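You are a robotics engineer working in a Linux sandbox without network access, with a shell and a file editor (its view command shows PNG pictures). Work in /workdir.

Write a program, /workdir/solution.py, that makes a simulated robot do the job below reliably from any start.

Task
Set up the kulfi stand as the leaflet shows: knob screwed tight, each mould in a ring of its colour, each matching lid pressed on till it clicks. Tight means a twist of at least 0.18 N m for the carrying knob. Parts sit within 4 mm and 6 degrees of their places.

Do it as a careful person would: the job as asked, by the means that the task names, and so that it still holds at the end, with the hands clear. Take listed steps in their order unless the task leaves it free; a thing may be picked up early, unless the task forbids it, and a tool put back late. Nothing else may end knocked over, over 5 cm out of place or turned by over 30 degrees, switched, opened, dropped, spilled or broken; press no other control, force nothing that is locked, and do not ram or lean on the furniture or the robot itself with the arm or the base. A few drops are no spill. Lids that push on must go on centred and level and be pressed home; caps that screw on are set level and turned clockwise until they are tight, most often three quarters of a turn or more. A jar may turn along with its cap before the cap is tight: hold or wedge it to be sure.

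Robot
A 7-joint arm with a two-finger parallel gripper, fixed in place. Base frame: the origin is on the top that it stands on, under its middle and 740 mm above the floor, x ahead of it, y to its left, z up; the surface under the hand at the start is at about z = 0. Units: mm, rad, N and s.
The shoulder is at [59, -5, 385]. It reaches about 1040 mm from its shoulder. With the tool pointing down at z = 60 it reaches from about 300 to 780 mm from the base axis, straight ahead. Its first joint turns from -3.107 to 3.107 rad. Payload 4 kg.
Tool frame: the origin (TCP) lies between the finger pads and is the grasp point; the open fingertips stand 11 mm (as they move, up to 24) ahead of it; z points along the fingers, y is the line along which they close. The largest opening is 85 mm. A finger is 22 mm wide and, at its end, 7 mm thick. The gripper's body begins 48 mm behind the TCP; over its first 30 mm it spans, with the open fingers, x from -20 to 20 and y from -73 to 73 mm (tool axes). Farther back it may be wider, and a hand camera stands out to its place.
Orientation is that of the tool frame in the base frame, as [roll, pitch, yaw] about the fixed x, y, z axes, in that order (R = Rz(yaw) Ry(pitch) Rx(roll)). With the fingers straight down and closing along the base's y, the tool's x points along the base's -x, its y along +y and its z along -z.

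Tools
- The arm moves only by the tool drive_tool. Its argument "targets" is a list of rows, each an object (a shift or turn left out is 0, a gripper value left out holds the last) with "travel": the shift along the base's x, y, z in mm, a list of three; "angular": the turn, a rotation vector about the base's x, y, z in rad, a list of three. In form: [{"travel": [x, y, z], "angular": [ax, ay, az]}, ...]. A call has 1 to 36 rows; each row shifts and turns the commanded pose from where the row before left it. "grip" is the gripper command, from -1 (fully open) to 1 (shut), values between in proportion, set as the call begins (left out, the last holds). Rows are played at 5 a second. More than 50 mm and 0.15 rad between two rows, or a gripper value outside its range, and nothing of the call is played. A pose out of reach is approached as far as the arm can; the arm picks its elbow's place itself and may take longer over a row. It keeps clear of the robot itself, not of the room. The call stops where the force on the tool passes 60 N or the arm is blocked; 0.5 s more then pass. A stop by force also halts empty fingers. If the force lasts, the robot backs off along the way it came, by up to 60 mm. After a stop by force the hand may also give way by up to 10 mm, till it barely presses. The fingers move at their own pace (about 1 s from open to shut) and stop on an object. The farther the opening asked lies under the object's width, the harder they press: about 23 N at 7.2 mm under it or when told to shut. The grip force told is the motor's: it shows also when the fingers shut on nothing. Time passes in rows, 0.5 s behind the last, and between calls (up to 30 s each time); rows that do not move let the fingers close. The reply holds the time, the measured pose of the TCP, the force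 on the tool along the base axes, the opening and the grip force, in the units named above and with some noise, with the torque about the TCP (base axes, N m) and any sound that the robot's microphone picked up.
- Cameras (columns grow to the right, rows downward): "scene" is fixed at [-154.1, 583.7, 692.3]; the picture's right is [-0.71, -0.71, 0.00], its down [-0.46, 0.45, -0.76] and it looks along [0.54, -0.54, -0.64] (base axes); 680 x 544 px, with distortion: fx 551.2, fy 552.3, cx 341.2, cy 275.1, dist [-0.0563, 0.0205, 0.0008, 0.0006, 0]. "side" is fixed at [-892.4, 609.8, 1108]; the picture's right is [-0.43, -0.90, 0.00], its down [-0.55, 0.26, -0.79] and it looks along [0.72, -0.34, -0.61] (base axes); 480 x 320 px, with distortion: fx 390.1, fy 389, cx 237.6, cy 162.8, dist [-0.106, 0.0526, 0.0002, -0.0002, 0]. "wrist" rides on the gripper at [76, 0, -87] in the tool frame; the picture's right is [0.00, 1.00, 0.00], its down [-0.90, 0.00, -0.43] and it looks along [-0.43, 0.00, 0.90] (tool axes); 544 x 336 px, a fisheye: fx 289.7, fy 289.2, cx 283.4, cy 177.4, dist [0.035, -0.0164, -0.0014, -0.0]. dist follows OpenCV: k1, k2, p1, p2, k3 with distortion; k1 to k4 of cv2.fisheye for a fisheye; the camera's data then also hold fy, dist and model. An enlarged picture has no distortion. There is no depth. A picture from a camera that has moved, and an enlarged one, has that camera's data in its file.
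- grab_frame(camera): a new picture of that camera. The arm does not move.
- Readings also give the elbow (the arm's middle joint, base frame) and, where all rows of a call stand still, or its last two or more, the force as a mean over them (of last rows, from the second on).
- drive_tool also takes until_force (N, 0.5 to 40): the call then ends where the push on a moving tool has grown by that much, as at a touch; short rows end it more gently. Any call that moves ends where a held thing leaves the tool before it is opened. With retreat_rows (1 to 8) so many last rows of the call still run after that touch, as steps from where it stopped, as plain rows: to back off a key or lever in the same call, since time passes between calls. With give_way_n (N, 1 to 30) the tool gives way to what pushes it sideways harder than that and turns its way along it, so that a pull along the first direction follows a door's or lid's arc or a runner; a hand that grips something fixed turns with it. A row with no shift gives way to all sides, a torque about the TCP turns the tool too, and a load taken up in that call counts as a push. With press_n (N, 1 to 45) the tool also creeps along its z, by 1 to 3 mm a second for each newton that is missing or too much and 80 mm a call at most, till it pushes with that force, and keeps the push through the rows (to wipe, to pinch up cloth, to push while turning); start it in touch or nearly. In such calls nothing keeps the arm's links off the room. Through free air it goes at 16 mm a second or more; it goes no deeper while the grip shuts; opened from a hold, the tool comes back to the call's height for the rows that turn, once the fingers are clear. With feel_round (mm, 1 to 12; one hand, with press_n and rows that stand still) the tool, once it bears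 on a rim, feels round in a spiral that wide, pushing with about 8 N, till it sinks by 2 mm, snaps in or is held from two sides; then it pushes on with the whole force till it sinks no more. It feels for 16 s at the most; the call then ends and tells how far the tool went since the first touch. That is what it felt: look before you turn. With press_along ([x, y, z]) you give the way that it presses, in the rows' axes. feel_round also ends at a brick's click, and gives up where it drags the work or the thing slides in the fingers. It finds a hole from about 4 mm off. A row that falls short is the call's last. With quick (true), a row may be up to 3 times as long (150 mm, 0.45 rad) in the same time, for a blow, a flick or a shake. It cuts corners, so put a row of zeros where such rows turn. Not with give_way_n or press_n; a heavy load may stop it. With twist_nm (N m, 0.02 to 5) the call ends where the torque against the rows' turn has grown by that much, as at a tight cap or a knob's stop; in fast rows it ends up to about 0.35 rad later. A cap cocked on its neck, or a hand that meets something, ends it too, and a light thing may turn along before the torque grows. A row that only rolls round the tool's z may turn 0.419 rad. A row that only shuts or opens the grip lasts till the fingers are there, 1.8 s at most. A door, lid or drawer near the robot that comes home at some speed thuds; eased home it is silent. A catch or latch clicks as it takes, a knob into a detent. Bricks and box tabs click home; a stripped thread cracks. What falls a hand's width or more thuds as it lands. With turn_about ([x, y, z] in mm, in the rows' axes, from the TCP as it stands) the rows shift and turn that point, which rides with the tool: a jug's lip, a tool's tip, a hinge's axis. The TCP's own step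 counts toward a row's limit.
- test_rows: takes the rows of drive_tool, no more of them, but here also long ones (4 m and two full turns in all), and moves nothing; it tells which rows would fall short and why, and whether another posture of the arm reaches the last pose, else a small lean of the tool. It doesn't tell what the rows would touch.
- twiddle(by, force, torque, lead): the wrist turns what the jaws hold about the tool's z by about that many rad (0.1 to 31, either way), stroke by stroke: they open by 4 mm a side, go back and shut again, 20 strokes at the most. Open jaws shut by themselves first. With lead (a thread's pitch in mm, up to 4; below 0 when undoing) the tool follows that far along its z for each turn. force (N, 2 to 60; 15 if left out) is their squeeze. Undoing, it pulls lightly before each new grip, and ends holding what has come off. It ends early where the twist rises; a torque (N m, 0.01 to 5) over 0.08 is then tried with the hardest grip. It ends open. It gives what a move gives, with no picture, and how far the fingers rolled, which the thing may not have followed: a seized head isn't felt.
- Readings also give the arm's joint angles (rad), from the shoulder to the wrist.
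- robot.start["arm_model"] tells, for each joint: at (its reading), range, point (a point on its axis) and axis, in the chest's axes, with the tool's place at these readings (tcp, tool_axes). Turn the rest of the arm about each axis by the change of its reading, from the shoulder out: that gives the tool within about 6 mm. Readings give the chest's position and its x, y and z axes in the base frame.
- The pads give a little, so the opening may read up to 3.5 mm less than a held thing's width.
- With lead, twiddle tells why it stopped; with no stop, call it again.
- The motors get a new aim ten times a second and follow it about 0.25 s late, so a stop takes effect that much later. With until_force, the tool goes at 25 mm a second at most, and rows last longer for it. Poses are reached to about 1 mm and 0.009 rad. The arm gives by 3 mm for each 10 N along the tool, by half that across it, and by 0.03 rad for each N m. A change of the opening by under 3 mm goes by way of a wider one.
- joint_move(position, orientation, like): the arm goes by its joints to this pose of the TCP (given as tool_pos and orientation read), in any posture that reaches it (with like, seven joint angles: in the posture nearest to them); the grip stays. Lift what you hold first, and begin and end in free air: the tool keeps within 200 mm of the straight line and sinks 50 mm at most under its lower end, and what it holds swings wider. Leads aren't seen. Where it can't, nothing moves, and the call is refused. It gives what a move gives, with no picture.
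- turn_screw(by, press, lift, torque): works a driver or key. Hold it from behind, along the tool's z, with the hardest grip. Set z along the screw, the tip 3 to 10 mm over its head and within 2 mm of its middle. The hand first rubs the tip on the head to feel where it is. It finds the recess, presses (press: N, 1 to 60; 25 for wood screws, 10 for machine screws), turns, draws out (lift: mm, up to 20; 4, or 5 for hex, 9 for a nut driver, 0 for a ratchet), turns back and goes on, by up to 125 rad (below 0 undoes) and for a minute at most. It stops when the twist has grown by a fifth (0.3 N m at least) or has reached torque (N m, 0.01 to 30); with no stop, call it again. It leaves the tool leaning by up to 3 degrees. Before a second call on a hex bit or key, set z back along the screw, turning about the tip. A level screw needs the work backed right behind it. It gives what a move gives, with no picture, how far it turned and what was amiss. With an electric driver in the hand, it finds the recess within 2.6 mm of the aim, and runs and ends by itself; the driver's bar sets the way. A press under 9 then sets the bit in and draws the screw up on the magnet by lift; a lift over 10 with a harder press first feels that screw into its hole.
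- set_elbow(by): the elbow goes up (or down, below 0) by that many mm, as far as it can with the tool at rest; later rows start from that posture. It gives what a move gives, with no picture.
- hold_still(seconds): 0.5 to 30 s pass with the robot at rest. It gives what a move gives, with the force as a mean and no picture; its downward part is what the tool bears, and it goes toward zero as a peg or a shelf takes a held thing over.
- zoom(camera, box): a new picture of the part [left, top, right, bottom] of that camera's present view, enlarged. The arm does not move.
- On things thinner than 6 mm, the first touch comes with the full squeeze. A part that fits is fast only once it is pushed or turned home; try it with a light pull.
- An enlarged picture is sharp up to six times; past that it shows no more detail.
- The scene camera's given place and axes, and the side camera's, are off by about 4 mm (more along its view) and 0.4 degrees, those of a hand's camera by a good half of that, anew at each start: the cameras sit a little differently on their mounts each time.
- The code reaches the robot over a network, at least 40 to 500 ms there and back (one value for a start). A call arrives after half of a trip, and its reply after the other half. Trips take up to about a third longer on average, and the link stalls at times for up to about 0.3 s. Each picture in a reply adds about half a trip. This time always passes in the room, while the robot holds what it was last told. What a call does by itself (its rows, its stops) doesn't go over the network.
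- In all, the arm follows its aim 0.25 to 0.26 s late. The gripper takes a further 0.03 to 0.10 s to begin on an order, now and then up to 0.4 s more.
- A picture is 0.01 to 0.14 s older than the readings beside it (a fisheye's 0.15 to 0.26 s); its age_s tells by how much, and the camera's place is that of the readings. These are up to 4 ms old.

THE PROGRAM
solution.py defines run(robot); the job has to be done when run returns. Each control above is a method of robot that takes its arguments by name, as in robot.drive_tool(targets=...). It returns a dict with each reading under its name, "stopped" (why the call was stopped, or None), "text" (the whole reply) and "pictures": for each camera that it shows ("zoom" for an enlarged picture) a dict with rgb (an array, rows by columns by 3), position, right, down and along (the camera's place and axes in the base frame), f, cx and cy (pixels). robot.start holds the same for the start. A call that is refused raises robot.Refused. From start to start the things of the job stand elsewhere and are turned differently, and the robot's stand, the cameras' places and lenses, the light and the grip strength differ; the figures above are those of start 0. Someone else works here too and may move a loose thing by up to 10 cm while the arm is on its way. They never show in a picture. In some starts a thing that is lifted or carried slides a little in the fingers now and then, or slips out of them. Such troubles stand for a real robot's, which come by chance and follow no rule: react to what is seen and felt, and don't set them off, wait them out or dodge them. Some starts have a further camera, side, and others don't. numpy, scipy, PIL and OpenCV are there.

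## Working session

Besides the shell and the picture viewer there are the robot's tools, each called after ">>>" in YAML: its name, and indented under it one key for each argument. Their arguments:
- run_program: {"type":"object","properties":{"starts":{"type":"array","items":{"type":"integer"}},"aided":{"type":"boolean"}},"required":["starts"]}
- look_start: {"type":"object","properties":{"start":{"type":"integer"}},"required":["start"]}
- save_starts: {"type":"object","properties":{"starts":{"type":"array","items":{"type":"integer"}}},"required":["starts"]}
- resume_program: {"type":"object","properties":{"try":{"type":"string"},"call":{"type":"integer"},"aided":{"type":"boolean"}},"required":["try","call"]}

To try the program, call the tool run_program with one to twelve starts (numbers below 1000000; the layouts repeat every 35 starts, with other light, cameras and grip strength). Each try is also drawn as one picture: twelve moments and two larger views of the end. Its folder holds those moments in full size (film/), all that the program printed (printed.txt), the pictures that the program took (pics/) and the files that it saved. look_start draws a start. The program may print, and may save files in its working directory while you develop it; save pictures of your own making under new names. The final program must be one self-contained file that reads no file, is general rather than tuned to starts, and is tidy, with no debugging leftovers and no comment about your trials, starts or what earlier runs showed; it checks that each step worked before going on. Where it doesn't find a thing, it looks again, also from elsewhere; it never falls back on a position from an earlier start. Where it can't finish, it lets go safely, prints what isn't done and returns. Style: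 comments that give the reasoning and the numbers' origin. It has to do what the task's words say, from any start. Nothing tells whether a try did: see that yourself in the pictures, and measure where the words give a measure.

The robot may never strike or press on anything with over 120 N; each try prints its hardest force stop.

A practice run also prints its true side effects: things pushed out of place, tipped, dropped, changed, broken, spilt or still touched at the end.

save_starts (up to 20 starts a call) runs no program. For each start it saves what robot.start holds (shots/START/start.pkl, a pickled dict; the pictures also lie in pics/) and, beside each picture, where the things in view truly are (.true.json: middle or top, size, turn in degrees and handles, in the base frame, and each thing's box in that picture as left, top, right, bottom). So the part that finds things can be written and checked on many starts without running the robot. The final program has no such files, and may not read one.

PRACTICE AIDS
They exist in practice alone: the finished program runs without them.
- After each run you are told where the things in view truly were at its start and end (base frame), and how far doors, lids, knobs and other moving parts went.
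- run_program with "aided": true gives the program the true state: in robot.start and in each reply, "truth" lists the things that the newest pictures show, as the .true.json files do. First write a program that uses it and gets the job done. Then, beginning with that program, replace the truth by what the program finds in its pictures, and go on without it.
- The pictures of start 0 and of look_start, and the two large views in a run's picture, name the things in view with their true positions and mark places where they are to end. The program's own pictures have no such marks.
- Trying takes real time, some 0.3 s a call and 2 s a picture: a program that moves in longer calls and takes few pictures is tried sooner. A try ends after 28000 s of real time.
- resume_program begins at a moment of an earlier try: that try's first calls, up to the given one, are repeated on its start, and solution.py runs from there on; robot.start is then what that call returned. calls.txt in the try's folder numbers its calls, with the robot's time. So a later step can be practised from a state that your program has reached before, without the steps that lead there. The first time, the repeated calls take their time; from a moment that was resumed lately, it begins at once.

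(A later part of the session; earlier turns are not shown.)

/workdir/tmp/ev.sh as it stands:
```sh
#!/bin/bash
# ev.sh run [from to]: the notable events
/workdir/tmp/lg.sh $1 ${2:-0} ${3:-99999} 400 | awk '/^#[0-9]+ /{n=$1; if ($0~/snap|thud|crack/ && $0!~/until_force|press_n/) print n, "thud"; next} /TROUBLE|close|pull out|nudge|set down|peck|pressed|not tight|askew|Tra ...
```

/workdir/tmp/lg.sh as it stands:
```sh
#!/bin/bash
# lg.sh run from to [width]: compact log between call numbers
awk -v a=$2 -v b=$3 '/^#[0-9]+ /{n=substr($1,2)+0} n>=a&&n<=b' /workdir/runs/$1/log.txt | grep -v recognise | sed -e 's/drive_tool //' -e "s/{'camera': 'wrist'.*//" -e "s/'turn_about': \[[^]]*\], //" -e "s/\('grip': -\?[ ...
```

>>> run_program:
  starts: [100,112,113,114,115,116,117,118,119,120,121,122]
  aided: true

```text
start 100: the program ran to its end; ended at 831 s after 466 calls; force stops 0; side effects: none; picture: runs/044_start100/film.png
truly, at the start (base frame, mm): kulfi stand middle [503.0, -82.0, 44.0], turned -44.0 degrees; spacer tube middle [352.0, -150.0, 18.0], turned 5.0 degrees; ring rack middle [314.0, 81.0, 15.0], turned -18.0 degrees; kulfi mould middle [569.0, -221.0, 40.0], turned -38.0 degrees; kulfi mould middle [663.0, -307.0, 40.0], turned 140.0 degrees; kulfi mould middle [584.0, 91.0, 40.0], turned -53.0 degrees; kulfi mould middle [498.0, -391.0, 40.0], turned 16.0 degrees; kulfi mould middle [844.0, -170.0, 40.0], turned 156.0 degrees; kulfi mould middle [669.0, -41.0, 40.0], turned -25.0 degrees; carrying knob middle [462.0, 192.0, 29.0], turned -23.0 degrees; mould lid middle [728.0, -225.0, 7.0], turned 154.0 degrees; mould lid middle [418.0, -312.0, 7.0], turned -29.0 degrees; mould lid middle [756.0, -113.0, 7.0], turned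 -101.0 degrees; mould lid middle [383.0, -237.0, 7.0], turned 160.0 degrees; mould lid middle [670.0, -164.0, 7.0], turned 168.0 degrees; mould lid middle [787.0, -271.0, 7.0], turned 114.0 degrees
truly, at the end (base frame, mm): kulfi stand middle [502.0, -85.0, 44.0], turned -46.0 degrees; spacer tube middle [501.0, -84.0, 25.0], turned 4.0 degrees; ring rack middle [501.0, -85.0, 58.0], turned -47.0 degrees; kulfi mould middle [544.0, -129.0, 47.0], turned -37.0 degrees; kulfi mould middle [441.0, -99.0, 47.0], turned 77.0 degrees; kulfi mould middle [483.0, -144.0, 47.0], turned -96.0 degrees; kulfi mould middle [459.0, -39.0, 47.0], turned 6.0 degrees; kulfi mould middle [561.0, -70.0, 47.0], turned 161.0 degrees; kulfi mould middle [518.0, -25.0, 47.0], turned -24.0 degrees; carrying knob middle [501.0, -84.0, 101.0], turned -38.0 degrees; mould lid middle [459.0, -39.0, 84.0], turned 129.0 degrees; mould lid middle [561.0, -70.0, 84.0], turned 34.0 degrees; mould lid middle [518.0, -25.0, 84.0], turned -57.0 degrees; mould lid middle [544.0, -129.0, 84.0], turned -157.0 degrees; mould lid middle [441.0, -99.0, 84.0], turned 154.0 degrees; mould lid middle [483.0, -144.0, 84.0], turned 93.0 degrees
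the yellow mould did not go home #258
the yellow mould did not go home #286
the yellow lid is not between the fingers #393
the stand is set up #466

start 112: the program ran to its end; ended at 686 s after 361 calls; force stops 0; side effects: none; picture: runs/044_start112/film.png
truly, at the start (base frame, mm): kulfi stand middle [432.0, -85.0, 44.0], turned -45.0 degrees; spacer tube middle [419.0, 192.0, 18.0], turned -102.0 degrees; ring rack middle [313.0, 96.0, 15.0], turned -40.0 degrees; kulfi mould middle [348.0, -241.0, 40.0], turned -116.0 degrees; kulfi mould middle [450.0, -275.0, 40.0], turned 91.0 degrees; kulfi mould middle [660.0, -198.0, 40.0], turned 118.0 degrees; kulfi mould middle [585.0, -291.0, 40.0], turned -120.0 degrees; kulfi mould middle [743.0, -147.0, 40.0], turned -18.0 degrees; kulfi mould middle [452.0, 141.0, 40.0], turned -126.0 degrees; carrying knob middle [304.0, -195.0, 29.0], turned 10.0 degrees; mould lid middle [643.0, -53.0, 7.0], turned 143.0 degrees; mould lid middle [824.0, -74.0, 7.0], turned -117.0 degrees; mould lid middle [594.0, -161.0, 7.0], turned -23.0 degrees; mould lid middle [505.0, -338.0, 7.0], turned -111.0 degrees; mould lid middle [702.0, -268.0, 7.0], turned 96.0 degrees; mould lid middle [498.0, 43.0, 7.0], turned -49.0 degrees
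truly, at the end (base frame, mm): kulfi stand middle [433.0, -86.0, 44.0], turned -46.0 degrees; spacer tube middle [432.0, -86.0, 25.0], turned -106.0 degrees; ring rack middle [432.0, -86.0, 58.0], turned -46.0 degrees; kulfi mould middle [474.0, -131.0, 47.0], turned -71.0 degrees; kulfi mould middle [491.0, -71.0, 47.0], turned 34.0 degrees; kulfi mould middle [449.0, -27.0, 47.0], turned 163.0 degrees; kulfi mould middle [389.0, -42.0, 47.0], turned -53.0 degrees; kulfi mould middle [372.0, -101.0, 47.0], turned 5.0 degrees; kulfi mould middle [415.0, -146.0, 47.0], turned -140.0 degrees; carrying knob middle [432.0, -86.0, 101.0], turned -3.0 degrees; mould lid middle [389.0, -42.0, 84.0], turned -129.0 degrees; mould lid middle [372.0, -101.0, 84.0], turned -105.0 degrees; mould lid middle [449.0, -27.0, 84.0], turned -25.0 degrees; mould lid middle [474.0, -131.0, 84.0], turned -106.0 degrees; mould lid middle [491.0, -71.0, 84.0], turned -3.0 degrees; mould lid middle [415.0, -146.0, 84.0], turned -53.0 degrees
the stand is set up #361

start 113: the program ran to its end; ended at 771 s after 400 calls; force stops 0; side effects: none; picture: runs/044_start113/film.png
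truly, at the start (base frame, mm): kulfi stand middle [396.0, -50.0, 44.0], turned -45.0 degrees; spacer tube middle [373.0, 207.0, 18.0], turned -120.0 degrees; ring rack middle [234.0, 119.0, 15.0], turned -37.0 degrees; kulfi mould middle [554.0, -95.0, 40.0], turned -76.0 degrees; kulfi mould middle [331.0, -191.0, 40.0], turned 24.0 degrees; kulfi mould middle [673.0, -42.0, 40.0], turned 117.0 degrees; kulfi mould middle [806.0, -95.0, 40.0], turned 103.0 degrees; kulfi mould middle [493.0, -252.0, 40.0], turned 89.0 degrees; kulfi mould middle [536.0, -21.0, 40.0], turned 47.0 degrees; carrying knob middle [423.0, 125.0, 29.0], turned 103.0 degrees; mould lid middle [360.0, -261.0, 7.0], turned -30.0 degrees; mould lid middle [418.0, -373.0, 7.0], turned -26.0 degrees; mould lid middle [682.0, -161.0, 7.0], turned -114.0 degrees; mould lid middle [588.0, -334.0, 7.0], turned 106.0 degrees; mould lid middle [469.0, -176.0, 7.0], turned -59.0 degrees; mould lid middle [606.0, -4.0, 7.0], turned -119.0 degrees
truly, at the end (base frame, mm): kulfi stand middle [396.0, -50.0, 44.0], turned -45.0 degrees; spacer tube middle [396.0, -50.0, 25.0], turned -115.0 degrees; ring rack middle [397.0, -49.0, 58.0], turned -45.0 degrees; kulfi mould middle [352.0, -5.0, 47.0], turned -22.0 degrees; kulfi mould middle [456.0, -33.0, 47.0], turned -28.0 degrees; kulfi mould middle [413.0, 11.0, 47.0], turned 115.0 degrees; kulfi mould middle [441.0, -93.0, 47.0], turned 74.0 degrees; kulfi mould middle [336.0, -66.0, 47.0], turned 23.0 degrees; kulfi mould middle [379.0, -109.0, 47.0], turned 45.0 degrees; carrying knob middle [396.0, -50.0, 101.0], turned 89.0 degrees; mould lid middle [441.0, -93.0, 84.0], turned -36.0 degrees; mould lid middle [336.0, -66.0, 84.0], turned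 59.0 degrees; mould lid middle [379.0, -109.0, 84.0], turned -118.0 degrees; mould lid middle [352.0, -5.0, 84.0], turned 55.0 degrees; mould lid middle [456.0, -33.0, 84.0], turned -108.0 degrees; mould lid middle [413.0, 11.0, 84.0], turned -108.0 degrees
the green lid is not between the fingers #295
the stand is set up #400

start 114: the program ran to its end; ended at 657 s after 341 calls; force stops 0; side effects: none; picture: runs/044_start114/film.png
truly, at the start (base frame, mm): kulfi stand middle [446.0, -62.0, 44.0], turned -46.0 degrees; spacer tube middle [698.0, 13.0, 18.0], turned -7.0 degrees; ring rack middle [255.0, 106.0, 15.0], turned -29.0 degrees; kulfi mould middle [546.0, -181.0, 40.0], turned 82.0 degrees; kulfi mould middle [622.0, -156.0, 40.0], turned -102.0 degrees; kulfi mould middle [648.0, -369.0, 40.0], turned 166.0 degrees; kulfi mould middle [795.0, -150.0, 40.0], turned 170.0 degrees; kulfi mould middle [599.0, 42.0, 40.0], turned -81.0 degrees; carrying knob middle [446.0, 157.0, 29.0], turned -46.0 degrees; mould lid middle [370.0, -224.0, 7.0], turned -158.0 degrees; mould lid middle [680.0, -101.0, 7.0], turned 119.0 degrees; mould lid middle [685.0, -214.0, 7.0], turned 38.0 degrees; mould lid middle [597.0, -244.0, 7.0], turned 153.0 degrees; mould lid middle [429.0, -391.0, 7.0], turned 167.0 degrees; mould lid middle [452.0, -273.0, 7.0], turned 84.0 degrees
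truly, at the end (base frame, mm): kulfi stand middle [447.0, -61.0, 44.0], turned -45.0 degrees; spacer tube middle [446.0, -61.0, 25.0], turned -9.0 degrees; ring rack middle [447.0, -61.0, 58.0], turned -45.0 degrees; kulfi mould middle [404.0, -16.0, 47.0], turned 86.0 degrees; kulfi mould middle [387.0, -77.0, 47.0], turned 32.0 degrees; kulfi mould middle [463.0, -1.0, 47.0], turned -153.0 degrees; kulfi mould middle [489.0, -105.0, 47.0], turned -41.0 degrees; kulfi mould middle [508.0, -46.0, 47.0], turned 34.0 degrees; kulfi mould middle [431.0, -120.0, 47.0], turned -79.0 degrees; carrying knob middle [447.0, -61.0, 101.0], turned -65.0 degrees; mould lid middle [404.0, -16.0, 84.0], turned -126.0 degrees; mould lid middle [508.0, -46.0, 84.0], turned 77.0 degrees; mould lid middle [463.0, -1.0, 84.0], turned 95.0 degrees; mould lid middle [489.0, -105.0, 84.0], turned -105.0 degrees; mould lid middle [387.0, -77.0, 84.0], turned 103.0 degrees; mould lid middle [431.0, -120.0, 84.0], turned 87.0 degrees
the black knob is not between the fingers #64
the stand is set up #341

start 115: the program ran to its end; ended at 962 s after 504 calls; force stops 0; side effects: none; picture: runs/044_start115/film.png
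truly, at the start (base frame, mm): kulfi stand middle [217.0, 184.0, 44.0], turned -1.0 degrees; spacer tube middle [374.0, 323.0, 18.0], turned -38.0 degrees; ring rack middle [-9.0, 262.0, 15.0], turned 0.0 degrees; kulfi mould middle [541.0, 164.0, 40.0], turned -156.0 degrees; kulfi mould middle [366.0, 196.0, 40.0], turned -155.0 degrees; kulfi mould middle [470.0, 441.0, 40.0], turned 179.0 degrees; kulfi mould middle [406.0, 396.0, 40.0], turned 57.0 degrees; kulfi mould middle [537.0, 496.0, 40.0], turned 101.0 degrees; kulfi mould middle [467.0, 221.0, 40.0], turned -60.0 degrees; carrying knob middle [22.0, 383.0, 29.0], turned 174.0 degrees; mould lid middle [489.0, 322.0, 7.0], turned 87.0 degrees; mould lid middle [241.0, 356.0, 7.0], turned 98.0 degrees; mould lid middle [378.0, 117.0, 7.0], turned 22.0 degrees; mould lid middle [490.0, -50.0, 7.0], turned 115.0 degrees; mould lid middle [302.0, 51.0, 7.0], turned -174.0 degrees; mould lid middle [465.0, 73.0, 7.0], turned -4.0 degrees
truly, at the end (base frame, mm): kulfi stand middle [217.0, 180.0, 44.0], turned -2.0 degrees; spacer tube middle [216.0, 180.0, 25.0], turned -58.0 degrees; ring rack middle [217.0, 181.0, 58.0], turned -3.0 degrees; kulfi mould middle [155.0, 184.0, 47.0], turned 53.0 degrees; kulfi mould middle [250.0, 234.0, 47.0], turned -129.0 degrees; kulfi mould middle [246.0, 126.0, 47.0], turned -134.0 degrees; kulfi mould middle [279.0, 178.0, 47.0], turned 46.0 degrees; kulfi mould middle [184.0, 129.0, 47.0], turned -25.0 degrees; kulfi mould middle [188.0, 236.0, 47.0], turned -73.0 degrees; carrying knob middle [217.0, 180.0, 101.0], turned 154.0 degrees; mould lid middle [279.0, 178.0, 84.0], turned 104.0 degrees; mould lid middle [184.0, 129.0, 84.0], turned 6.0 degrees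; mould lid middle [188.0, 236.0, 84.0], turned 41.0 degrees; mould lid middle [155.0, 184.0, 84.0], turned -146.0 degrees; mould lid middle [250.0, 234.0, 84.0], turned -150.0 degrees; mould lid middle [246.0, 126.0, 84.0], turned -70.0 degrees
the yellow mould did not go home #189
the yellow mould did not go home #226
the stand is set up #504

start 116: the program ran to its end; ended at 2594 s after 1054 calls; force stops 0; side effects: none; picture: runs/044_start116/film.png
truly, at the start (base frame, mm): kulfi stand middle [443.0, -78.0, 44.0], turned -47.0 degrees; spacer tube middle [624.0, -107.0, 18.0], turned 83.0 degrees; ring rack middle [286.0, 105.0, 15.0], turned -40.0 degrees; kulfi mould middle [822.0, -126.0, 40.0], turned 79.0 degrees; kulfi mould middle [606.0, -186.0, 40.0], turned -138.0 degrees; kulfi mould middle [792.0, -37.0, 40.0], turned 0.0 degrees; kulfi mould middle [712.0, -296.0, 40.0], turned -34.0 degrees; kulfi mould middle [869.0, -62.0, 40.0], turned -169.0 degrees; kulfi mould middle [690.0, -40.0, 40.0], turned -119.0 degrees; carrying knob middle [533.0, 10.0, 29.0], turned 25.0 degrees; mould lid middle [518.0, -244.0, 7.0], turned -23.0 degrees; mould lid middle [709.0, -194.0, 7.0], turned -139.0 degrees; mould lid middle [425.0, -323.0, 7.0], turned 145.0 degrees; mould lid middle [725.0, -114.0, 7.0], turned -143.0 degrees; mould lid middle [799.0, -212.0, 7.0], turned -95.0 degrees; mould lid middle [507.0, -390.0, 7.0], turned -69.0 degrees
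truly, at the end (base frame, mm): kulfi stand middle [443.0, -78.0, 44.0], turned -48.0 degrees; spacer tube middle [443.0, -77.0, 25.0], turned 82.0 degrees; ring rack middle [443.0, -77.0, 58.0], turned -48.0 degrees; kulfi mould middle [484.0, -124.0, 47.0], turned -70.0 degrees; kulfi mould middle [382.0, -91.0, 47.0], turned -150.0 degrees; kulfi mould middle [424.0, -136.0, 47.0], turned -115.0 degrees; kulfi mould middle [402.0, -32.0, 47.0], turned -51.0 degrees; kulfi mould middle [503.0, -65.0, 50.0], turned -131.0 degrees; kulfi mould middle [462.0, -19.0, 47.0], turned -118.0 degrees; carrying knob middle [443.0, -78.0, 101.0], turned 7.0 degrees; mould lid middle [402.0, -32.0, 84.0], turned 8.0 degrees; mould lid middle [382.0, -91.0, 84.0], turned -131.0 degrees; mould lid middle [462.0, -19.0, 84.0], turned 116.0 degrees; mould lid middle [484.0, -124.0, 84.0], turned -52.0 degrees; mould lid middle [492.0, -69.0, 86.0], turned -121.0 degrees; mould lid middle [424.0, -136.0, 84.0], turned -71.0 degrees
the pink mould did not go home #252
the yellow lid did not go home #454
the yellow lid did not go home #465
the yellow lid is not to be seen in its place #532
the yellow lid is not near [496. -70.] #558
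the yellow mould is not near [503. -65.] #834
the yellow mould is not near [ 366. -123.] #854
not done: mould, lid #1054

start 117: the program ran to its end; ended at 905 s after 535 calls; force stops 0; side effects: none; picture: runs/044_start117/film.png
truly, at the start (base frame, mm): kulfi stand middle [465.0, 295.0, 44.0], turned 0.0 degrees; spacer tube middle [482.0, 418.0, 18.0], turned -56.0 degrees; ring rack middle [239.0, 261.0, 15.0], turned 32.0 degrees; kulfi mould middle [477.0, 476.0, 40.0], turned -158.0 degrees; kulfi mould middle [604.0, 346.0, 40.0], turned -15.0 degrees; kulfi mould middle [678.0, 576.0, 40.0], turned 93.0 degrees; kulfi mould middle [718.0, 310.0, 40.0], turned -85.0 degrees; kulfi mould middle [776.0, 385.0, 40.0], turned 135.0 degrees; kulfi mould middle [622.0, 454.0, 40.0], turned -115.0 degrees; carrying knob middle [202.0, 407.0, 29.0], turned -15.0 degrees; mould lid middle [442.0, 120.0, 7.0], turned -155.0 degrees; mould lid middle [792.0, 281.0, 7.0], turned -161.0 degrees; mould lid middle [569.0, 61.0, 7.0], turned 146.0 degrees; mould lid middle [742.0, 130.0, 7.0], turned -68.0 degrees; mould lid middle [620.0, 191.0, 7.0], turned -14.0 degrees; mould lid middle [647.0, 269.0, 7.0], turned 24.0 degrees
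truly, at the end (base frame, mm): kulfi stand middle [464.0, 296.0, 44.0], turned 0.0 degrees; spacer tube middle [464.0, 296.0, 25.0], turned -55.0 degrees; ring rack middle [464.0, 297.0, 58.0], turned 60.0 degrees; kulfi mould middle [495.0, 350.0, 47.0], turned 155.0 degrees; kulfi mould middle [496.0, 243.0, 47.0], turned -19.0 degrees; kulfi mould middle [525.0, 296.0, 47.0], turned -172.0 degrees; kulfi mould middle [433.0, 242.0, 47.0], turned -160.0 degrees; kulfi mould middle [433.0, 349.0, 47.0], turned 66.0 degrees; kulfi mould middle [401.0, 297.0, 47.0], turned -120.0 degrees; carrying knob middle [464.0, 296.0, 101.0], turned -32.0 degrees; mould lid middle [433.0, 242.0, 84.0], turned -161.0 degrees; mould lid middle [433.0, 349.0, 84.0], turned 146.0 degrees; mould lid middle [525.0, 296.0, 84.0], turned -151.0 degrees; mould lid middle [495.0, 350.0, 84.0], turned -33.0 degrees; mould lid middle [496.0, 243.0, 84.0], turned -18.0 degrees; mould lid middle [401.0, 297.0, 84.0], turned 55.0 degrees
the yellow mould did not go home #289
the yellow mould did not go home #327
the stand is set up #535

start 118: the program ran to its end; ended at 976 s after 507 calls; force stops 0; side effects: none; picture: runs/044_start118/film.png
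truly, at the start (base frame, mm): kulfi stand middle [345.0, -69.0, 44.0], turned -35.0 degrees; spacer tube middle [154.0, -141.0, 18.0], turned 170.0 degrees; ring rack middle [248.0, 175.0, 15.0], turned 16.0 degrees; kulfi mould middle [810.0, -43.0, 40.0], turned 114.0 degrees; kulfi mould middle [374.0, -453.0, 40.0], turned 165.0 degrees; kulfi mould middle [450.0, 94.0, 40.0], turned 140.0 degrees; kulfi mould middle [204.0, -252.0, 40.0], turned -36.0 degrees; kulfi mould middle [571.0, -58.0, 40.0], turned -112.0 degrees; kulfi mould middle [617.0, -112.0, 40.0], turned -28.0 degrees; carrying knob middle [537.0, -163.0, 29.0], turned -158.0 degrees; mould lid middle [717.0, -51.0, 7.0], turned -40.0 degrees; mould lid middle [539.0, -256.0, 7.0], turned -78.0 degrees; mould lid middle [644.0, -212.0, 7.0], turned 169.0 degrees; mould lid middle [469.0, -377.0, 7.0], turned -59.0 degrees; mould lid middle [418.0, -204.0, 7.0], turned -36.0 degrees; mould lid middle [316.0, -290.0, 7.0], turned -112.0 degrees
truly, at the end (base frame, mm): kulfi stand middle [346.0, -68.0, 44.0], turned -36.0 degrees; spacer tube middle [345.0, -68.0, 25.0], turned -133.0 degrees; ring rack middle [345.0, -68.0, 58.0], turned 24.0 degrees; kulfi mould middle [402.0, -42.0, 47.0], turned -39.0 degrees; kulfi mould middle [339.0, -129.0, 47.0], turned -145.0 degrees; kulfi mould middle [396.0, -104.0, 47.0], turned -169.0 degrees; kulfi mould middle [289.0, -93.0, 47.0], turned 67.0 degrees; kulfi mould middle [352.0, -7.0, 47.0], turned -123.0 degrees; kulfi mould middle [294.0, -31.0, 47.0], turned -77.0 degrees; carrying knob middle [345.0, -68.0, 101.0], turned -176.0 degrees; mould lid middle [289.0, -93.0, 84.0], turned -66.0 degrees; mould lid middle [339.0, -129.0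, 84.0], turned -75.0 degrees; mould lid middle [294.0, -31.0, 84.0], turned -32.0 degrees; mould lid middle [402.0, -42.0, 84.0], turned -54.0 degrees; mould lid middle [352.0, -7.0, 84.0], turned -40.0 degrees; mould lid middle [396.0, -104.0, 84.0], turned -88.0 degrees
the white spacer did not go home #44
stopped in row 1: the held thing left the tool; the commanded pose is now the measured one #194
the green mould was dropped #195
the green mould did not go home #308
the green mould did not go home #336
the stand is set up #507

start 119: the program ran to its end; ended at 703 s after 369 calls; force stops 0; side effects: none; picture: runs/044_start119/film.png
truly, at the start (base frame, mm): kulfi stand middle [465.0, -23.0, 44.0], turned -39.0 degrees; spacer tube middle [356.0, -197.0, 18.0], turned 68.0 degrees; ring rack middle [335.0, 177.0, 15.0], turned 75.0 degrees; kulfi mould middle [733.0, -112.0, 40.0], turned 50.0 degrees; kulfi mould middle [813.0, -137.0, 40.0], turned -178.0 degrees; kulfi mould middle [796.0, -34.0, 40.0], turned 173.0 degrees; kulfi mould middle [407.0, -330.0, 40.0], turned 79.0 degrees; kulfi mould middle [554.0, 91.0, 40.0], turned 47.0 degrees; kulfi mould middle [645.0, 31.0, 40.0], turned -32.0 degrees; carrying knob middle [378.0, -127.0, 29.0], turned 62.0 degrees; mould lid middle [646.0, -304.0, 7.0], turned -42.0 degrees; mould lid middle [692.0, -53.0, 7.0], turned 147.0 degrees; mould lid middle [585.0, -140.0, 7.0], turned 0.0 degrees; mould lid middle [556.0, -404.0, 7.0], turned -119.0 degrees; mould lid middle [453.0, -211.0, 7.0], turned -7.0 degrees; mould lid middle [672.0, -207.0, 7.0], turned -70.0 degrees
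truly, at the end (base frame, mm): kulfi stand middle [465.0, -23.0, 44.0], turned -39.0 degrees; spacer tube middle [465.0, -22.0, 25.0], turned 68.0 degrees; ring rack middle [465.0, -22.0, 58.0], turned 80.0 degrees; kulfi mould middle [476.0, 39.0, 47.0], turned 50.0 degrees; kulfi mould middle [512.0, -61.0, 47.0], turned 158.0 degrees; kulfi mould middle [524.0, -1.0, 47.0], turned 25.0 degrees; kulfi mould middle [454.0, -83.0, 47.0], turned 133.0 degrees; kulfi mould middle [416.0, 17.0, 47.0], turned 46.0 degrees; kulfi mould middle [406.0, -44.0, 47.0], turned -88.0 degrees; carrying knob middle [465.0, -22.0, 101.0], turned 51.0 degrees; mould lid middle [454.0, -83.0, 84.0], turned -26.0 degrees; mould lid middle [512.0, -61.0, 84.0], turned 155.0 degrees; mould lid middle [406.0, -44.0, 84.0], turned -16.0 degrees; mould lid middle [476.0, 39.0, 84.0], turned -147.0 degrees; mould lid middle [416.0, 17.0, 84.0], turned 32.0 degrees; mould lid middle [524.0, -1.0, 84.0], turned -112.0 degrees
the stand is set up #369

start 120: the program ran to its end; ended at 2385 s after 919 calls; force stops 0; side effects: none; picture: runs/044_start120/film.png
truly, at the start (base frame, mm): kulfi stand middle [363.0, 302.0, 44.0], turned 2.0 degrees; spacer tube middle [521.0, 536.0, 18.0], turned -82.0 degrees; ring rack middle [120.0, 287.0, 15.0], turned 9.0 degrees; kulfi mould middle [601.0, 72.0, 40.0], turned -9.0 degrees; kulfi mould middle [656.0, 374.0, 40.0], turned 11.0 degrees; kulfi mould middle [629.0, 511.0, 40.0], turned 47.0 degrees; kulfi mould middle [487.0, 464.0, 40.0], turned -39.0 degrees; kulfi mould middle [651.0, 582.0, 40.0], turned 116.0 degrees; kulfi mould middle [521.0, 589.0, 40.0], turned 79.0 degrees; carrying knob middle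 [398.0, 446.0, 29.0], turned 70.0 degrees; mould lid middle [264.0, 172.0, 7.0], turned 176.0 degrees; mould lid middle [588.0, 269.0, 7.0], turned -124.0 degrees; mould lid middle [682.0, 147.0, 7.0], turned 166.0 degrees; mould lid middle [506.0, 63.0, 7.0], turned 115.0 degrees; mould lid middle [511.0, 319.0, 7.0], turned -22.0 degrees; mould lid middle [518.0, 167.0, 7.0], turned 102.0 degrees
truly, at the end (base frame, mm): kulfi stand middle [363.0, 302.0, 44.0], turned 2.0 degrees; spacer tube middle [596.0, 239.0, 12.0], turned 48.0 degrees; ring rack middle [120.0, 287.0, 15.0], turned 9.0 degrees; kulfi mould middle [601.0, 72.0, 40.0], turned -9.0 degrees; kulfi mould middle [656.0, 374.0, 40.0], turned 11.0 degrees; kulfi mould middle [629.0, 511.0, 40.0], turned 47.0 degrees; kulfi mould middle [487.0, 464.0, 40.0], turned -39.0 degrees; kulfi mould middle [469.0, 403.0, 40.0], turned 117.0 degrees; kulfi mould middle [521.0, 594.0, 40.0], turned 76.0 degrees; carrying knob middle [398.0, 446.0, 29.0], turned 70.0 degrees; mould lid middle [264.0, 172.0, 7.0], turned 176.0 degrees; mould lid middle [597.0, 282.0, 7.0], turned -113.0 degrees; mould lid middle [682.0, 147.0, 7.0], turned 166.0 degrees; mould lid middle [506.0, 63.0, 7.0], turned 115.0 degrees; mould lid middle [511.0, 319.0, 7.0], turned -22.0 degrees; mould lid middle [517.0, 167.0, 7.0], turned 102.0 degrees
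stopped in row 10: the held thing left the tool; the commanded pose is now the measured one #37
the white spacer was dropped #38
the white spacer is not between the fingers #122
the white spacer is not near [598. 217.] #153
not done: spacer, rack, knob, mould, mould, mould, mould, mould, mould, lid, lid, lid, lid, lid, lid, tightening the knob #919

start 121: the program ran to its end; ended at 659 s after 360 calls; force stops 0; side effects: none; picture: runs/044_start121/film.png
truly, at the start (base frame, mm): kulfi stand middle [475.0, -37.0, 44.0], turned -44.0 degrees; spacer tube middle [467.0, 122.0, 18.0], turned -49.0 degrees; ring rack middle [276.0, 106.0, 15.0], turned -16.0 degrees; kulfi mould middle [628.0, -9.0, 40.0], turned 136.0 degrees; kulfi mould middle [362.0, -214.0, 40.0], turned -38.0 degrees; kulfi mould middle [778.0, 26.0, 40.0], turned 41.0 degrees; kulfi mould middle [838.0, -87.0, 40.0], turned -82.0 degrees; kulfi mould middle [729.0, -33.0, 40.0], turned -87.0 degrees; kulfi mould middle [657.0, -89.0, 40.0], turned 89.0 degrees; carrying knob middle [577.0, 37.0, 29.0], turned -46.0 degrees; mould lid middle [482.0, -235.0, 7.0], turned -152.0 degrees; mould lid middle [412.0, -323.0, 7.0], turned -82.0 degrees; mould lid middle [583.0, -262.0, 7.0], turned -14.0 degrees; mould lid middle [682.0, -294.0, 7.0], turned 61.0 degrees; mould lid middle [558.0, -168.0, 7.0], turned -31.0 degrees; mould lid middle [736.0, -157.0, 7.0], turned -142.0 degrees
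truly, at the end (base frame, mm): kulfi stand middle [475.0, -37.0, 44.0], turned -44.0 degrees; spacer tube middle [474.0, -37.0, 25.0], turned -50.0 degrees; ring rack middle [474.0, -37.0, 58.0], turned -44.0 degrees; kulfi mould middle [520.0, -79.0, 47.0], turned 173.0 degrees; kulfi mould middle [415.0, -54.0, 47.0], turned -87.0 degrees; kulfi mould middle [459.0, -98.0, 47.0], turned 56.0 degrees; kulfi mould middle [430.0, 6.0, 47.0], turned -119.0 degrees; kulfi mould middle [533.0, -19.0, 47.0], turned -94.0 degrees; kulfi mould middle [490.0, 23.0, 47.0], turned 86.0 degrees; carrying knob middle [475.0, -37.0, 101.0], turned -57.0 degrees; mould lid middle [430.0, 6.0, 84.0], turned -107.0 degrees; mould lid middle [533.0, -19.0, 84.0], turned -162.0 degrees; mould lid middle [459.0, -98.0, 84.0], turned -16.0 degrees; mould lid middle [520.0, -79.0, 84.0], turned 61.0 degrees; mould lid middle [415.0, -54.0, 84.0], turned -66.0 degrees; mould lid middle [490.0, 23.0, 84.0], turned -171.0 degrees
the rack is not between the fingers #51
the stand is set up #360

start 122: the program ran to its end; ended at 687 s after 363 calls; force stops 0; side effects: none; picture: runs/044_start122/film.png
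truly, at the start (base frame, mm): kulfi stand middle [490.0, -62.0, 44.0], turned -47.0 degrees; spacer tube middle [748.0, -155.0, 18.0], turned -97.0 degrees; ring rack middle [253.0, 84.0, 15.0], turned -5.0 degrees; kulfi mould middle [778.0, -19.0, 40.0], turned -159.0 degrees; kulfi mould middle [572.0, -231.0, 40.0], turned 55.0 degrees; kulfi mould middle [549.0, 133.0, 40.0], turned -112.0 degrees; kulfi mould middle [611.0, -129.0, 40.0], turned -165.0 degrees; kulfi mould middle [847.0, -52.0, 40.0], turned 107.0 degrees; kulfi mould middle [655.0, -30.0, 40.0], turned -138.0 degrees; carrying knob middle [716.0, -56.0, 29.0], turned 48.0 degrees; mould lid middle [355.0, -167.0, 7.0], turned -47.0 degrees; mould lid middle [426.0, -237.0, 7.0], turned -102.0 degrees; mould lid middle [850.0, -157.0, 7.0], turned -132.0 degrees; mould lid middle [588.0, -408.0, 7.0], turned -73.0 degrees; mould lid middle [517.0, -328.0, 7.0], turned -83.0 degrees; mould lid middle [676.0, -233.0, 7.0], turned 132.0 degrees
truly, at the end (base frame, mm): kulfi stand middle [490.0, -61.0, 44.0], turned -46.0 degrees; spacer tube middle [489.0, -61.0, 25.0], turned -99.0 degrees; ring rack middle [489.0, -61.0, 58.0], turned 14.0 degrees; kulfi mould middle [550.0, -45.0, 47.0], turned 100.0 degrees; kulfi mould middle [507.0, -2.0, 47.0], turned 57.0 degrees; kulfi mould middle [447.0, -15.0, 47.0], turned -84.0 degrees; kulfi mould middle [429.0, -76.0, 47.0], turned -178.0 degrees; kulfi mould middle [472.0, -120.0, 47.0], turned -178.0 degrees; kulfi mould middle [532.0, -106.0, 47.0], turned -88.0 degrees; carrying knob middle [489.0, -60.0, 101.0], turned 25.0 degrees; mould lid middle [429.0, -76.0, 84.0], turned -54.0 degrees; mould lid middle [507.0, -2.0, 84.0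], turned -99.0 degrees; mould lid middle [447.0, -15.0, 84.0], turned -130.0 degrees; mould lid middle [550.0, -45.0, 84.0], turned -176.0 degrees; mould lid middle [472.0, -120.0, 84.0], turned -78.0 degrees; mould lid middle [532.0, -106.0, 84.0], turned 178.0 degrees
the stand is set up #363
```

```bash
cd /workdir && cp tmp/final_v10.py solution.py && md5sum solution.py
```

```text
b3b6545f76c6413bf6bdf38454898ae9  solution.py
```

```bash
cd /workdir && for r in 100 115 116 117 118; do echo "== $r"; tmp/lg.sh 044_start$r 0 9999 300 | awk '/held .*mould/{h=$0; n=0} /peck/{n++; if(n==1)p=$3; q=$3} /inserted/&&h{ if(n>0) print substr(h,1,150), "| pecks",n,p,q,$1,$2; h=""}' | sed 's/  */ /g'; done
```

```text
== 100
 held yellow mould moved [1.02 0.08 0.58] axis [-0.02 -0. -0.01] 0.86 err [4.6, 4.3, -4.4] | pecks 6 36.6 36.8 inserted 36.7
 held yellow mould moved [3.83 0.37 1.94] axis [-0.07 0.01 -0.04] 0.85 err [-6.2, 0.8, -4.7] | pecks 6 37.2 37.0 inserted 37.4
 held yellow mould moved [-5.03 0.06 -2.69] axis [ 0.08 -0. 0.04] 0.91 err [-6.5, -5.3, -3.4] | pecks 6 36.8 37.0 inserted 37.1
== 115
 held yellow mould moved [ 0.43 -0.07 -2.41] axis [ 0.03 -0. 0. ] 0.92 err [-0.1, 2.2, 2.0] | pecks 6 2.7 3.4 inserted 4.3
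 held yellow mould moved [ 0.16 -0.96 0.02] axis [-0. 0. -0.] 0.94 err [1.3, 1.1, 1.9] | pecks 6 2.7 3.5 inserted 4.7
 held yellow mould moved [-0.32 0.19 -0.06] axis [-0.02 -0. -0. ] 0.87 err [0.1, -0.5, 2.4] | pecks 6 2.5 2.7 inserted 4.4
== 116
 held pink mould moved [ 3.16 0.34 -3.05] axis [-0.02 -0. 0. ] 0.84 err [-0.4, -3.2, 1.8] | pecks 6 3.9 2.8 inserted 4.9
 held pink mould moved [ 0.62 -0.49 -0.1 ] axis [-0.02 -0. 0. ] 0.79 err [-0.5, 0.3, 1.9] | pecks 3 2.1 2.1 inserted 1.9
 held yellow mould moved [-7.81 -0.04 -0.89] axis [0.07 0.01 0.03] 0.90 err [-4.4, 0.6, -2.4] | pecks 5 37.3 36.8 inserted 0.6
== 117
 held yellow mould moved [-9.7 -0.19 -1.18] axis [0.11 0. 0.05] 0.87 err [-3.8, 2.1, -2.1] | pecks 6 38.0 35.4 inserted 38.1
 held yellow mould moved [-3.22 -0.74 -1.74] axis [0.04 0. 0.02] 0.90 err [-0.5, 5.5, -3.7] | pecks 6 37.6 37.2 inserted 37.7
 held yellow mould moved [2.79 0.35 1.51] axis [-0.04 0. -0.02] 0.89 err [-4.7, -0.1, -3.4] | pecks 6 37.5 37.6 inserted 37.6
== 118
 held green mould moved [-1.2 -0.13 -1.22] axis [ 0.01 -0. 0.01] 0.98 err [-1.3, -2.4, -0.2] | pecks 2 4.5 4.3 inserted 1.6
 held green mould moved [-7.28 0.04 10.79] axis [ 0.01 -0. 0. ] 0.79 err [7.3, 7.9, -14.3] | pecks 6 27.8 27.9 inserted 27.7
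 held green mould moved [-8.52 1.19 -4.53] axis [ 0.1 -0. 0.05] 0.83 err [-9.7, -13.1, -13.9] | pecks 6 27.1 27.0 inserted 26.4
```

```bash
cd /workdir && tmp/lg.sh 044_start115 156 172 190
```

```text
#156 {n: 1, d: [0.4, -0.5, 0.1]} t 335.5 [250.5, 234.8, 95.9] F [-2.0, 1.5, 0.5] Mz -0.01 w 38.5  
#157 {n: 1, d: [0.4, -0.5, 0.1]} t 336.5 [250.5, 234.8, 95.9] F [-1.2, 1.5, -0.3] Mz 0.0 w 38.5  
#158 {n: 1, d: [0.4, -0.5, 0.1]} t 337.6 [250.4, 234.5, 96.0] F [-2.2, 3.1, 0.1] Mz 0.03 w 38.5  
#159 {n: 1, d: [0.5, -0.5, -0.0]} t 338.7 [250.6, 234.3, 96.2] F [-2.2, 4.2, -0.5] Mz -0.01 w 38.5  
#160 {until_force: 4, n: 1, d: [0.0, 0.0, -13.5]} t 340.2 [250.5, 234.2, 91.6] F [-1.8, 2.6, 1.4] Mz 0.01 w 38.5 stopped in row 1: the force on the tool changed by as much as was asked; the 
   peck at 2.9
#161 {n: 1, d: [0.0, 0.0, 5.0]} t 341.2 [251.3, 233.4, 95.5] F [-2.6, 2.5, -0.9] Mz -0.01 w 38.5  
#162 {n: 1, d: [-3.1, 0.5, -0.0]} t 342.2 [249.8, 233.3, 95.4] F [0.9, 0.9, -0.5] Mz 0.03 w 38.5  
#163 {n: 1, d: [-2.3, 0.8, 0.1]} t 343.3 [248.5, 234.3, 95.8] F [4.3, 1.0, -0.1] Mz 0.02 w 38.5  
#164 {n: 1, d: [-1.7, 0.1, -0.2]} t 344.3 [248.1, 234.9, 96.0] F [5.1, 0.2, 0.2] Mz 0.0 w 38.5  
#165 {n: 1, d: [-1.7, -0.3, -0.4]} t 345.4 [247.7, 235.0, 96.1] F [5.4, -1.0, 1.1] Mz 0.03 w 38.5  
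#166 {n: 1, d: [-1.6, -0.5, -0.4]} t 346.4 [245.1, 235.2, 96.4] F [6.5, 1.4, 1.1] Mz -0.02 w 38.5  
#167 {until_force: 4, n: 1, d: [0.0, 0.0, -13.7]} t 347.8 [245.7, 235.1, 92.3] F [0.6, -0.1, 0.6] Mz 0.0 w 38.5 stopped in row 1: the force on the tool changed by as much as was asked; the c
   peck at 3.6
#168 {n: 1, d: [0.0, 0.0, 5.0]} t 348.9 [245.8, 235.2, 96.4] F [0.3, -0.4, 0.4] Mz 0.02 w 38.5  
#169 {n: 1, d: [1.9, 0.4, -0.0]} t 349.9 [247.8, 236.3, 97.0] F [-0.3, 0.0, -0.1] Mz 0.01 w 38.5  
#170 {n: 1, d: [0.5, -0.4, -0.4]} t 350.9 [248.2, 235.4, 96.6] F [-0.4, 0.0, 0.6] Mz 0.01 w 38.5  
#171 {until_force: 4, n: 1, d: [0.0, 0.0, -13.9]} t 352.4 [247.2, 234.7, 91.5] F [-0.3, -0.7, 0.8] Mz -0.01 w 38.5 stopped in row 1: the force on the tool changed by as much as was asked; th
   peck at 2.8
#172 {n: 1, d: [0.0, 0.0, 5.0]} t 353.4 [248.1, 236.2, 96.2] F [-0.7, -1.3, 0.1] Mz 0.02 w 38.5  
```

```bash
cd /workdir && tmp/lg.sh 044_start116 290 470 260 | grep -v "^#\|seen \|   stand" | sed 's/  */ /g; s/array(//g; s/foot_top.*//' | cut -c1-200 | grep -n -A60 "held yellow mould moved \[-7.81" | grep -v peck | head -48
```

```text
6: held yellow mould moved [-7.81 -0.04 -0.89] axis [0.07 0.01 0.03] 0.90 err [-4.4, 0.6, -2.4]
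12- inserted 0.6 
13- fitted yellow mould [-0.04 -0.09 0.64] [ 0.01 -0.01 -0. ] 0.57 err [0.7, -1.0, -1.4]
14- done yellow mould clicked False truth ([0.7, -1.0, -1.4], {centre: [502.0, -64.0, 49.0], yaw: 180.0, tilt: 8, 
15-pick green mould [ 711.16 -297.7 0. ] merit -0.4 [ 709.12 -294.82 83.78 2.19 -0.48 0. ]
16-place green mould [400.79 -31.68 7. ] merit 9.6 [399.93 -28.91 91.9 1.87 -0.48 0. ]
17- held green mould moved [ 1.24 0.32 -0.71] axis [-0.02 -0.01 0.01] 0.71 err [-1.0, 0.1, -0.2]
18- inserted 0.2 
19- fitted green mould [ 0.29 -0.21 0.22] [0.01 0. 0. ] 0.81 err [-0.8, 0.1, 0.2]
20- done green mould clicked False truth ([-0.8, 0.1, 0.2], {centre: [402.0, -32.0, 47.0], yaw: -51.0, tilt: 0, 
21- fitted yellow mould [-0.52 -0.06 -0.07] [-0. -0. -0.] 0.76 err [-0.8, -0.0, -0.1]
22- fitted pink mould [-0.26 0.12 -0.18] [-0. -0.01 0. ] 0.78 err [-0.2, -0.7, -0.2]
23- fitted pink mould [-0.41 0.43 -0.28] [-0.01 0.01 0. ] 0.76 err [-0.6, -1.2, -0.3]
24- fitted green mould [-0.22 0.05 -0.18] [ 0.01 -0. 0. ] 0.76 err [-0.4, -0.2, -0.2]
25- fitted yellow mould [-0.05 0.07 -0.56] [-0. -0.01 0. ] 0.48 err [0.6, -0.6, -2.6]
26- fitted green mould [ 0.18 -0.81 0.01] [-0. 0.01 0. ] 0.77 err [-0.8, -0.7, 0.0]
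27-pick green lid [ 517.76 -244.79 0. ] merit 25.2 [ 517.76 -244.79 24.47 -2.06 0. 0. ]
28-place green lid [400.71 -31.96 77. ] merit 15.9 [400.69 -31.51 101.2 -1.53 0. 0. ]
29- held green lid moved [-0.47 -0.02 0.02] axis [-0.01 0. 0. ] 1.00 err [0.4, -0.5, -0.5]
30- fitted green mould [ 0.18 -0.57 0. ] [ 0. 0.03 -0. ] 0.51 err [0.2, -0.7, -0.0]
31- feel at 8.4
32- inserted 0.1 snap
33- fitted green lid [-1.34 -0.45 0.81] [0.01 0. 0. ] 0.76 err [0.4, -1.3, 0.3]
34- done green lid clicked True truth ([0.4, -1.3, 0.3], {centre: [401.0, -32.0, 84.0], yaw: 8.0, tilt: 0, 
35-pick pink lid [ 424.89 -322.67 0. ] merit 25.4 [ 424.89 -322.67 24.47 -1.51 0. 0. ]
36-place pink lid [460.92 -18.91 77. ] merit 16.0 [460.9 -18.94 101.4 -2.01 -0.01 0. ]
37- held pink lid moved [-0.46 0.13 0. ] axis [ 0.01 0. -0. ] 1.00 err [-0.6, 0.3, -0.1]
38- fitted pink mould [ 0.57 0.18 -0. ] [0. 0. 0.] 0.60 err [0.8, -0.6, -0.0]
39- feel at 9.5
40- inserted -0.4 snap
41- fitted pink lid [ 0.12 -0.51 -0.59] [-0. -0. 0.] 0.88 err [-0.1, -0.3, -1.1]
42- done pink lid clicked True truth ([-0.1, -0.3, -1.1], {centre: [462.0, -19.0, 84.0], yaw: 116.0, tilt: 0, 
43-pick green lid [ 728.32 -115.2 0. ] merit 24.8 [ 728.32 -115.2 24.47 -2. 0. 0. ]
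44-place green lid [ 483.73 -123.85 77. ] merit 15.2 [ 484.07 -124. 102.3 -0.42 -0. 0. ]
45- held green lid moved [-2.49 0.42 -0. ] axis [-0. -0. 0.] 0.95 err [-0.9, 0.4, 0.3]
46- fitted green mould [-0.27 -0.5 -0. ] [ 0. -0.01 0. ] 0.75 err [-0.2, -0.2, -0.0]
47- inserted 0.0 snap
48- fitted green lid [0. 0.31 0.32] [-0. -0. -0.] 0.86 err [-0.4, -0.0, -0.2]
49- done green lid clicked True truth ([-0.4, -0.0, -0.2], {centre: [484.0, -124.0, 84.0], yaw: -52.0, tilt: 0, 
50-pick yellow lid [ 708.44 -194.58 0. ] merit 25.5 [ 708.44 -194.58 24.47 0.1 0. 0. ]
51-place yellow lid [381.94 -91. 77. ] merit 16.3 [382.88 -90.76 102.1 0.25 0. 0. ]
52- held yellow lid moved [-0.45 0.9 0.01] axis [-0.01 -0. 0. ] 0.96 err [-0.4, -0.4, -0.9]
53- fitted yellow mould [-0.15 0.13 -0. ] [ 0.02 -0. 0. ] 0.57 err [-0.0, -1.2, -0.0]
54- feel at 9.1
55- inserted -0.2 snap
56- fitted yellow lid [-0.22 0.25 -1.2 ] [-0. -0. -0.] 0.79 err [-0.6, 0.1, -1.7]
57- done yellow lid clicked True truth ([-0.6, 0.1, -1.7], {centre: [382.0, -92.0, 84.0], yaw: -131.0, tilt: 0, 
58-pick pink lid [ 507.32 -390.8 0. ] merit 17.6 [ 503.24 -391.62 26.26 0.2 0.24 0. ]
```

```bash
cd /workdir && W=175 tmp/ev.sh 044_start120 | grep -v peck | head -36
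```

```text
#37 thud
#37 ! stopped in row 10: the held thing left the tool
#51 close [607.9 565. 12. ] ([607.03, 565. , 13.07]), [ 0. , -0.92, 0.02]), 0.82, ([0.0, -1.8, 1.1], {centre: [607.0, 567.0, 12.0], tilt: 90, 
#51 pick white spacer [599.88 581. 12. ] merit -inf None
#51 pull out white spacer [607.03 565. 12.37] [ 0. -0. 0.02] merit -inf [607. 551. 30. 1. 0. -0.26] 24.0
#51 nudge white spacer [607.03 565. 12.37] None
#51 pick yellow mould [651.23 580. 0. ] merit -6. [648. 577. 83. 0. 0. 0. ]
#58 set down yellow mould 0.0 6 [468. 403. 0. ] 17. [467. 401. 91. 0. 0. 0. ]
#75 close [605.88 565. 12. ] ([606.97, 565.28, 12.36]), [ 0. , -0.92, 0.01]), 0.85, ([-0.0, -1.7, 0.4], {centre: [607.0, 567.0, 12.0], tilt: 90, 
#88 close [469.94 401. 40. ] ([469.42, 402.29, 39.55]), [-0., 0., 1.]), 0.81, ([0.4, -0.7, -0.5], {centre: [469.0, 403.0, 40.0], tilt: 0, 
#88 pick white spacer [599.79 581. 12. ] merit -88. [607. 552. 34. -1. -0. 0. ]
#95 set down white spacer 0.0 24 [577. 169. 0. ] -39. [556. 173. 54. -0. 1. 0. ]
#116 close [583.33 228. 12. ] ([584.04, 228.01, 10.85]), [-0.8, 0.6, 0. ]), 0.87, ([0.0, -1.0, -1.2], {centre: [584.0, 229.0, 12.0], tilt: 90, 
#116 pick white spacer [598.46 217. 12. ] merit -62. [565. 236. 38. 2. -0. -0.45]
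#122 ! the white spacer is not between the fingers
#141 close [342.46 239. 19. ] ([341.81, 249.78, 30.32]), [-0.26, -0.22, -0.94]), 0.37, ([-254.2, 10.8, 18.3], {centre: [596.0, 239.0, 12.0], tilt: 90, 
#147 close [596.46 233. 18. ] ([597.77, 236.56, 11.04]), [ 0.74, -0.67, 0.04]), 0.56, ([1.8, -2.4, -1.0], {centre: [596.0, 239.0, 12.0], tilt: 90, 
#153 close [390.46 251. 91. ] ([386.87, 252.46, 66.24]), [-0.48, 0.85, -0.21]), 0.30, ([-209.1, 13.5, 54.2], {centre: [596.0, 239.0, 12.0], tilt: 90, 
#153 ! the white spacer is not near [598. 217.]
#167 close [425.97 222. 49. ] ([431.17, 231.46, 148. ]), [-0.58, 0.19, 0. ]), 0.18, ([-164.8, -7.5, 136.2], {centre: [596.0, 239.0, 12.0], tilt: 90, 
#173 close [451.97 290. 43. ] ([457.03, 290.08, 16.15]), [-0.92, 0.29, 0.27]), 0.33, ([-139.0, 51.1, 4.2], {centre: [596.0, 239.0, 12.0], tilt: 90, 
#179 close [453.97 270. 49. ] ([453.54, 267.59, 33.93]), [-0. , 0.35, -0.24]), 0.26, ([-142.5, 28.6, 21.9], {centre: [596.0, 239.0, 12.0], tilt: 90, 
#179 ! the white spacer is not near [724. 147.]
#194 close [332.78 353. 19. ] ([327.03, 351.46, 14.89]), [ 0.99, -0.11, -0.07]), 0.36, ([-269.0, 112.5, 2.9], {centre: [596.0, 239.0, 12.0], tilt: 90, 
#200 close [424.78 307. 19. ] ([422.31, 299. , 13.33]), [0.31, 0.95, 0.05]), 0.35, ([-173.7, 60.2, 1.3], {centre: [596.0, 239.0, 12.0], tilt: 90, 
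#206 close [360.78 227. 97. ] ([369.01, 238.15, 47.75]), [-0.31, -0. , -0. ]), 0.27, ([-227.0, -0.9, 35.8], {centre: [596.0, 239.0, 12.0], tilt: 90, 
#206 ! the white spacer is not near [347. 163.]
#220 close [305.13 306. 19. ] ([299.84, 301. , 14.89]), [ 0.96, -0.27, 0.08]), 0.34, ([-296.2, 62.1, 2.9], {centre: [596.0, 239.0, 12.0], tilt: 90, 
#226 close [403.13 274. 43. ] ([403.82, 271.64, 58.04]), [ 0.06, -0.53, -0.85]), 0.27, ([-192.2, 32.6, 46.0], {centre: [596.0, 239.0, 12.0], tilt: 90, 
#232 close [403.13 340. 127. ] ([399.73, 341.29, 97.24]), [-0.35, 0.73, -0.59]), 0.27, ([-196.3, 102.3, 85.2], {centre: [596.0, 239.0, 12.0], tilt: 90, 
#232 ! the white spacer is not near [525. 496.]
#240 ! the white spacer is not near [ 336. -182.]
#254 close [ 664.87 -511. 12. ] ([ 667.73, -511.97, 11.73]), [ 0.83, -0.56, -0.03]), 0.11, ([71.7, -751.0, -0.3], {centre: [596.0, 239.0, 12.0], tilt: 90, 
#260 close [ 658.87 -561. 12. ] ([ 666.75, -564.76, 20.61]), [ 0.02, -0.97, -0.22]), 0.09, ([70.8, -803.8, 8.6], {centre: [596.0, 239.0, 12.0], tilt: 90, 
#266 close [ 662.87 -541. 12. ] ([ 662.21, -540.37, 12. ]), [ 0.84, -0.55, 0. ]), 0.08, ([66.2, -779.4, 0.6], {centre: [596.0, 239.0, 12.0], tilt: 90, 
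#266 ! the white spacer is not near [ 691. -254.]
```

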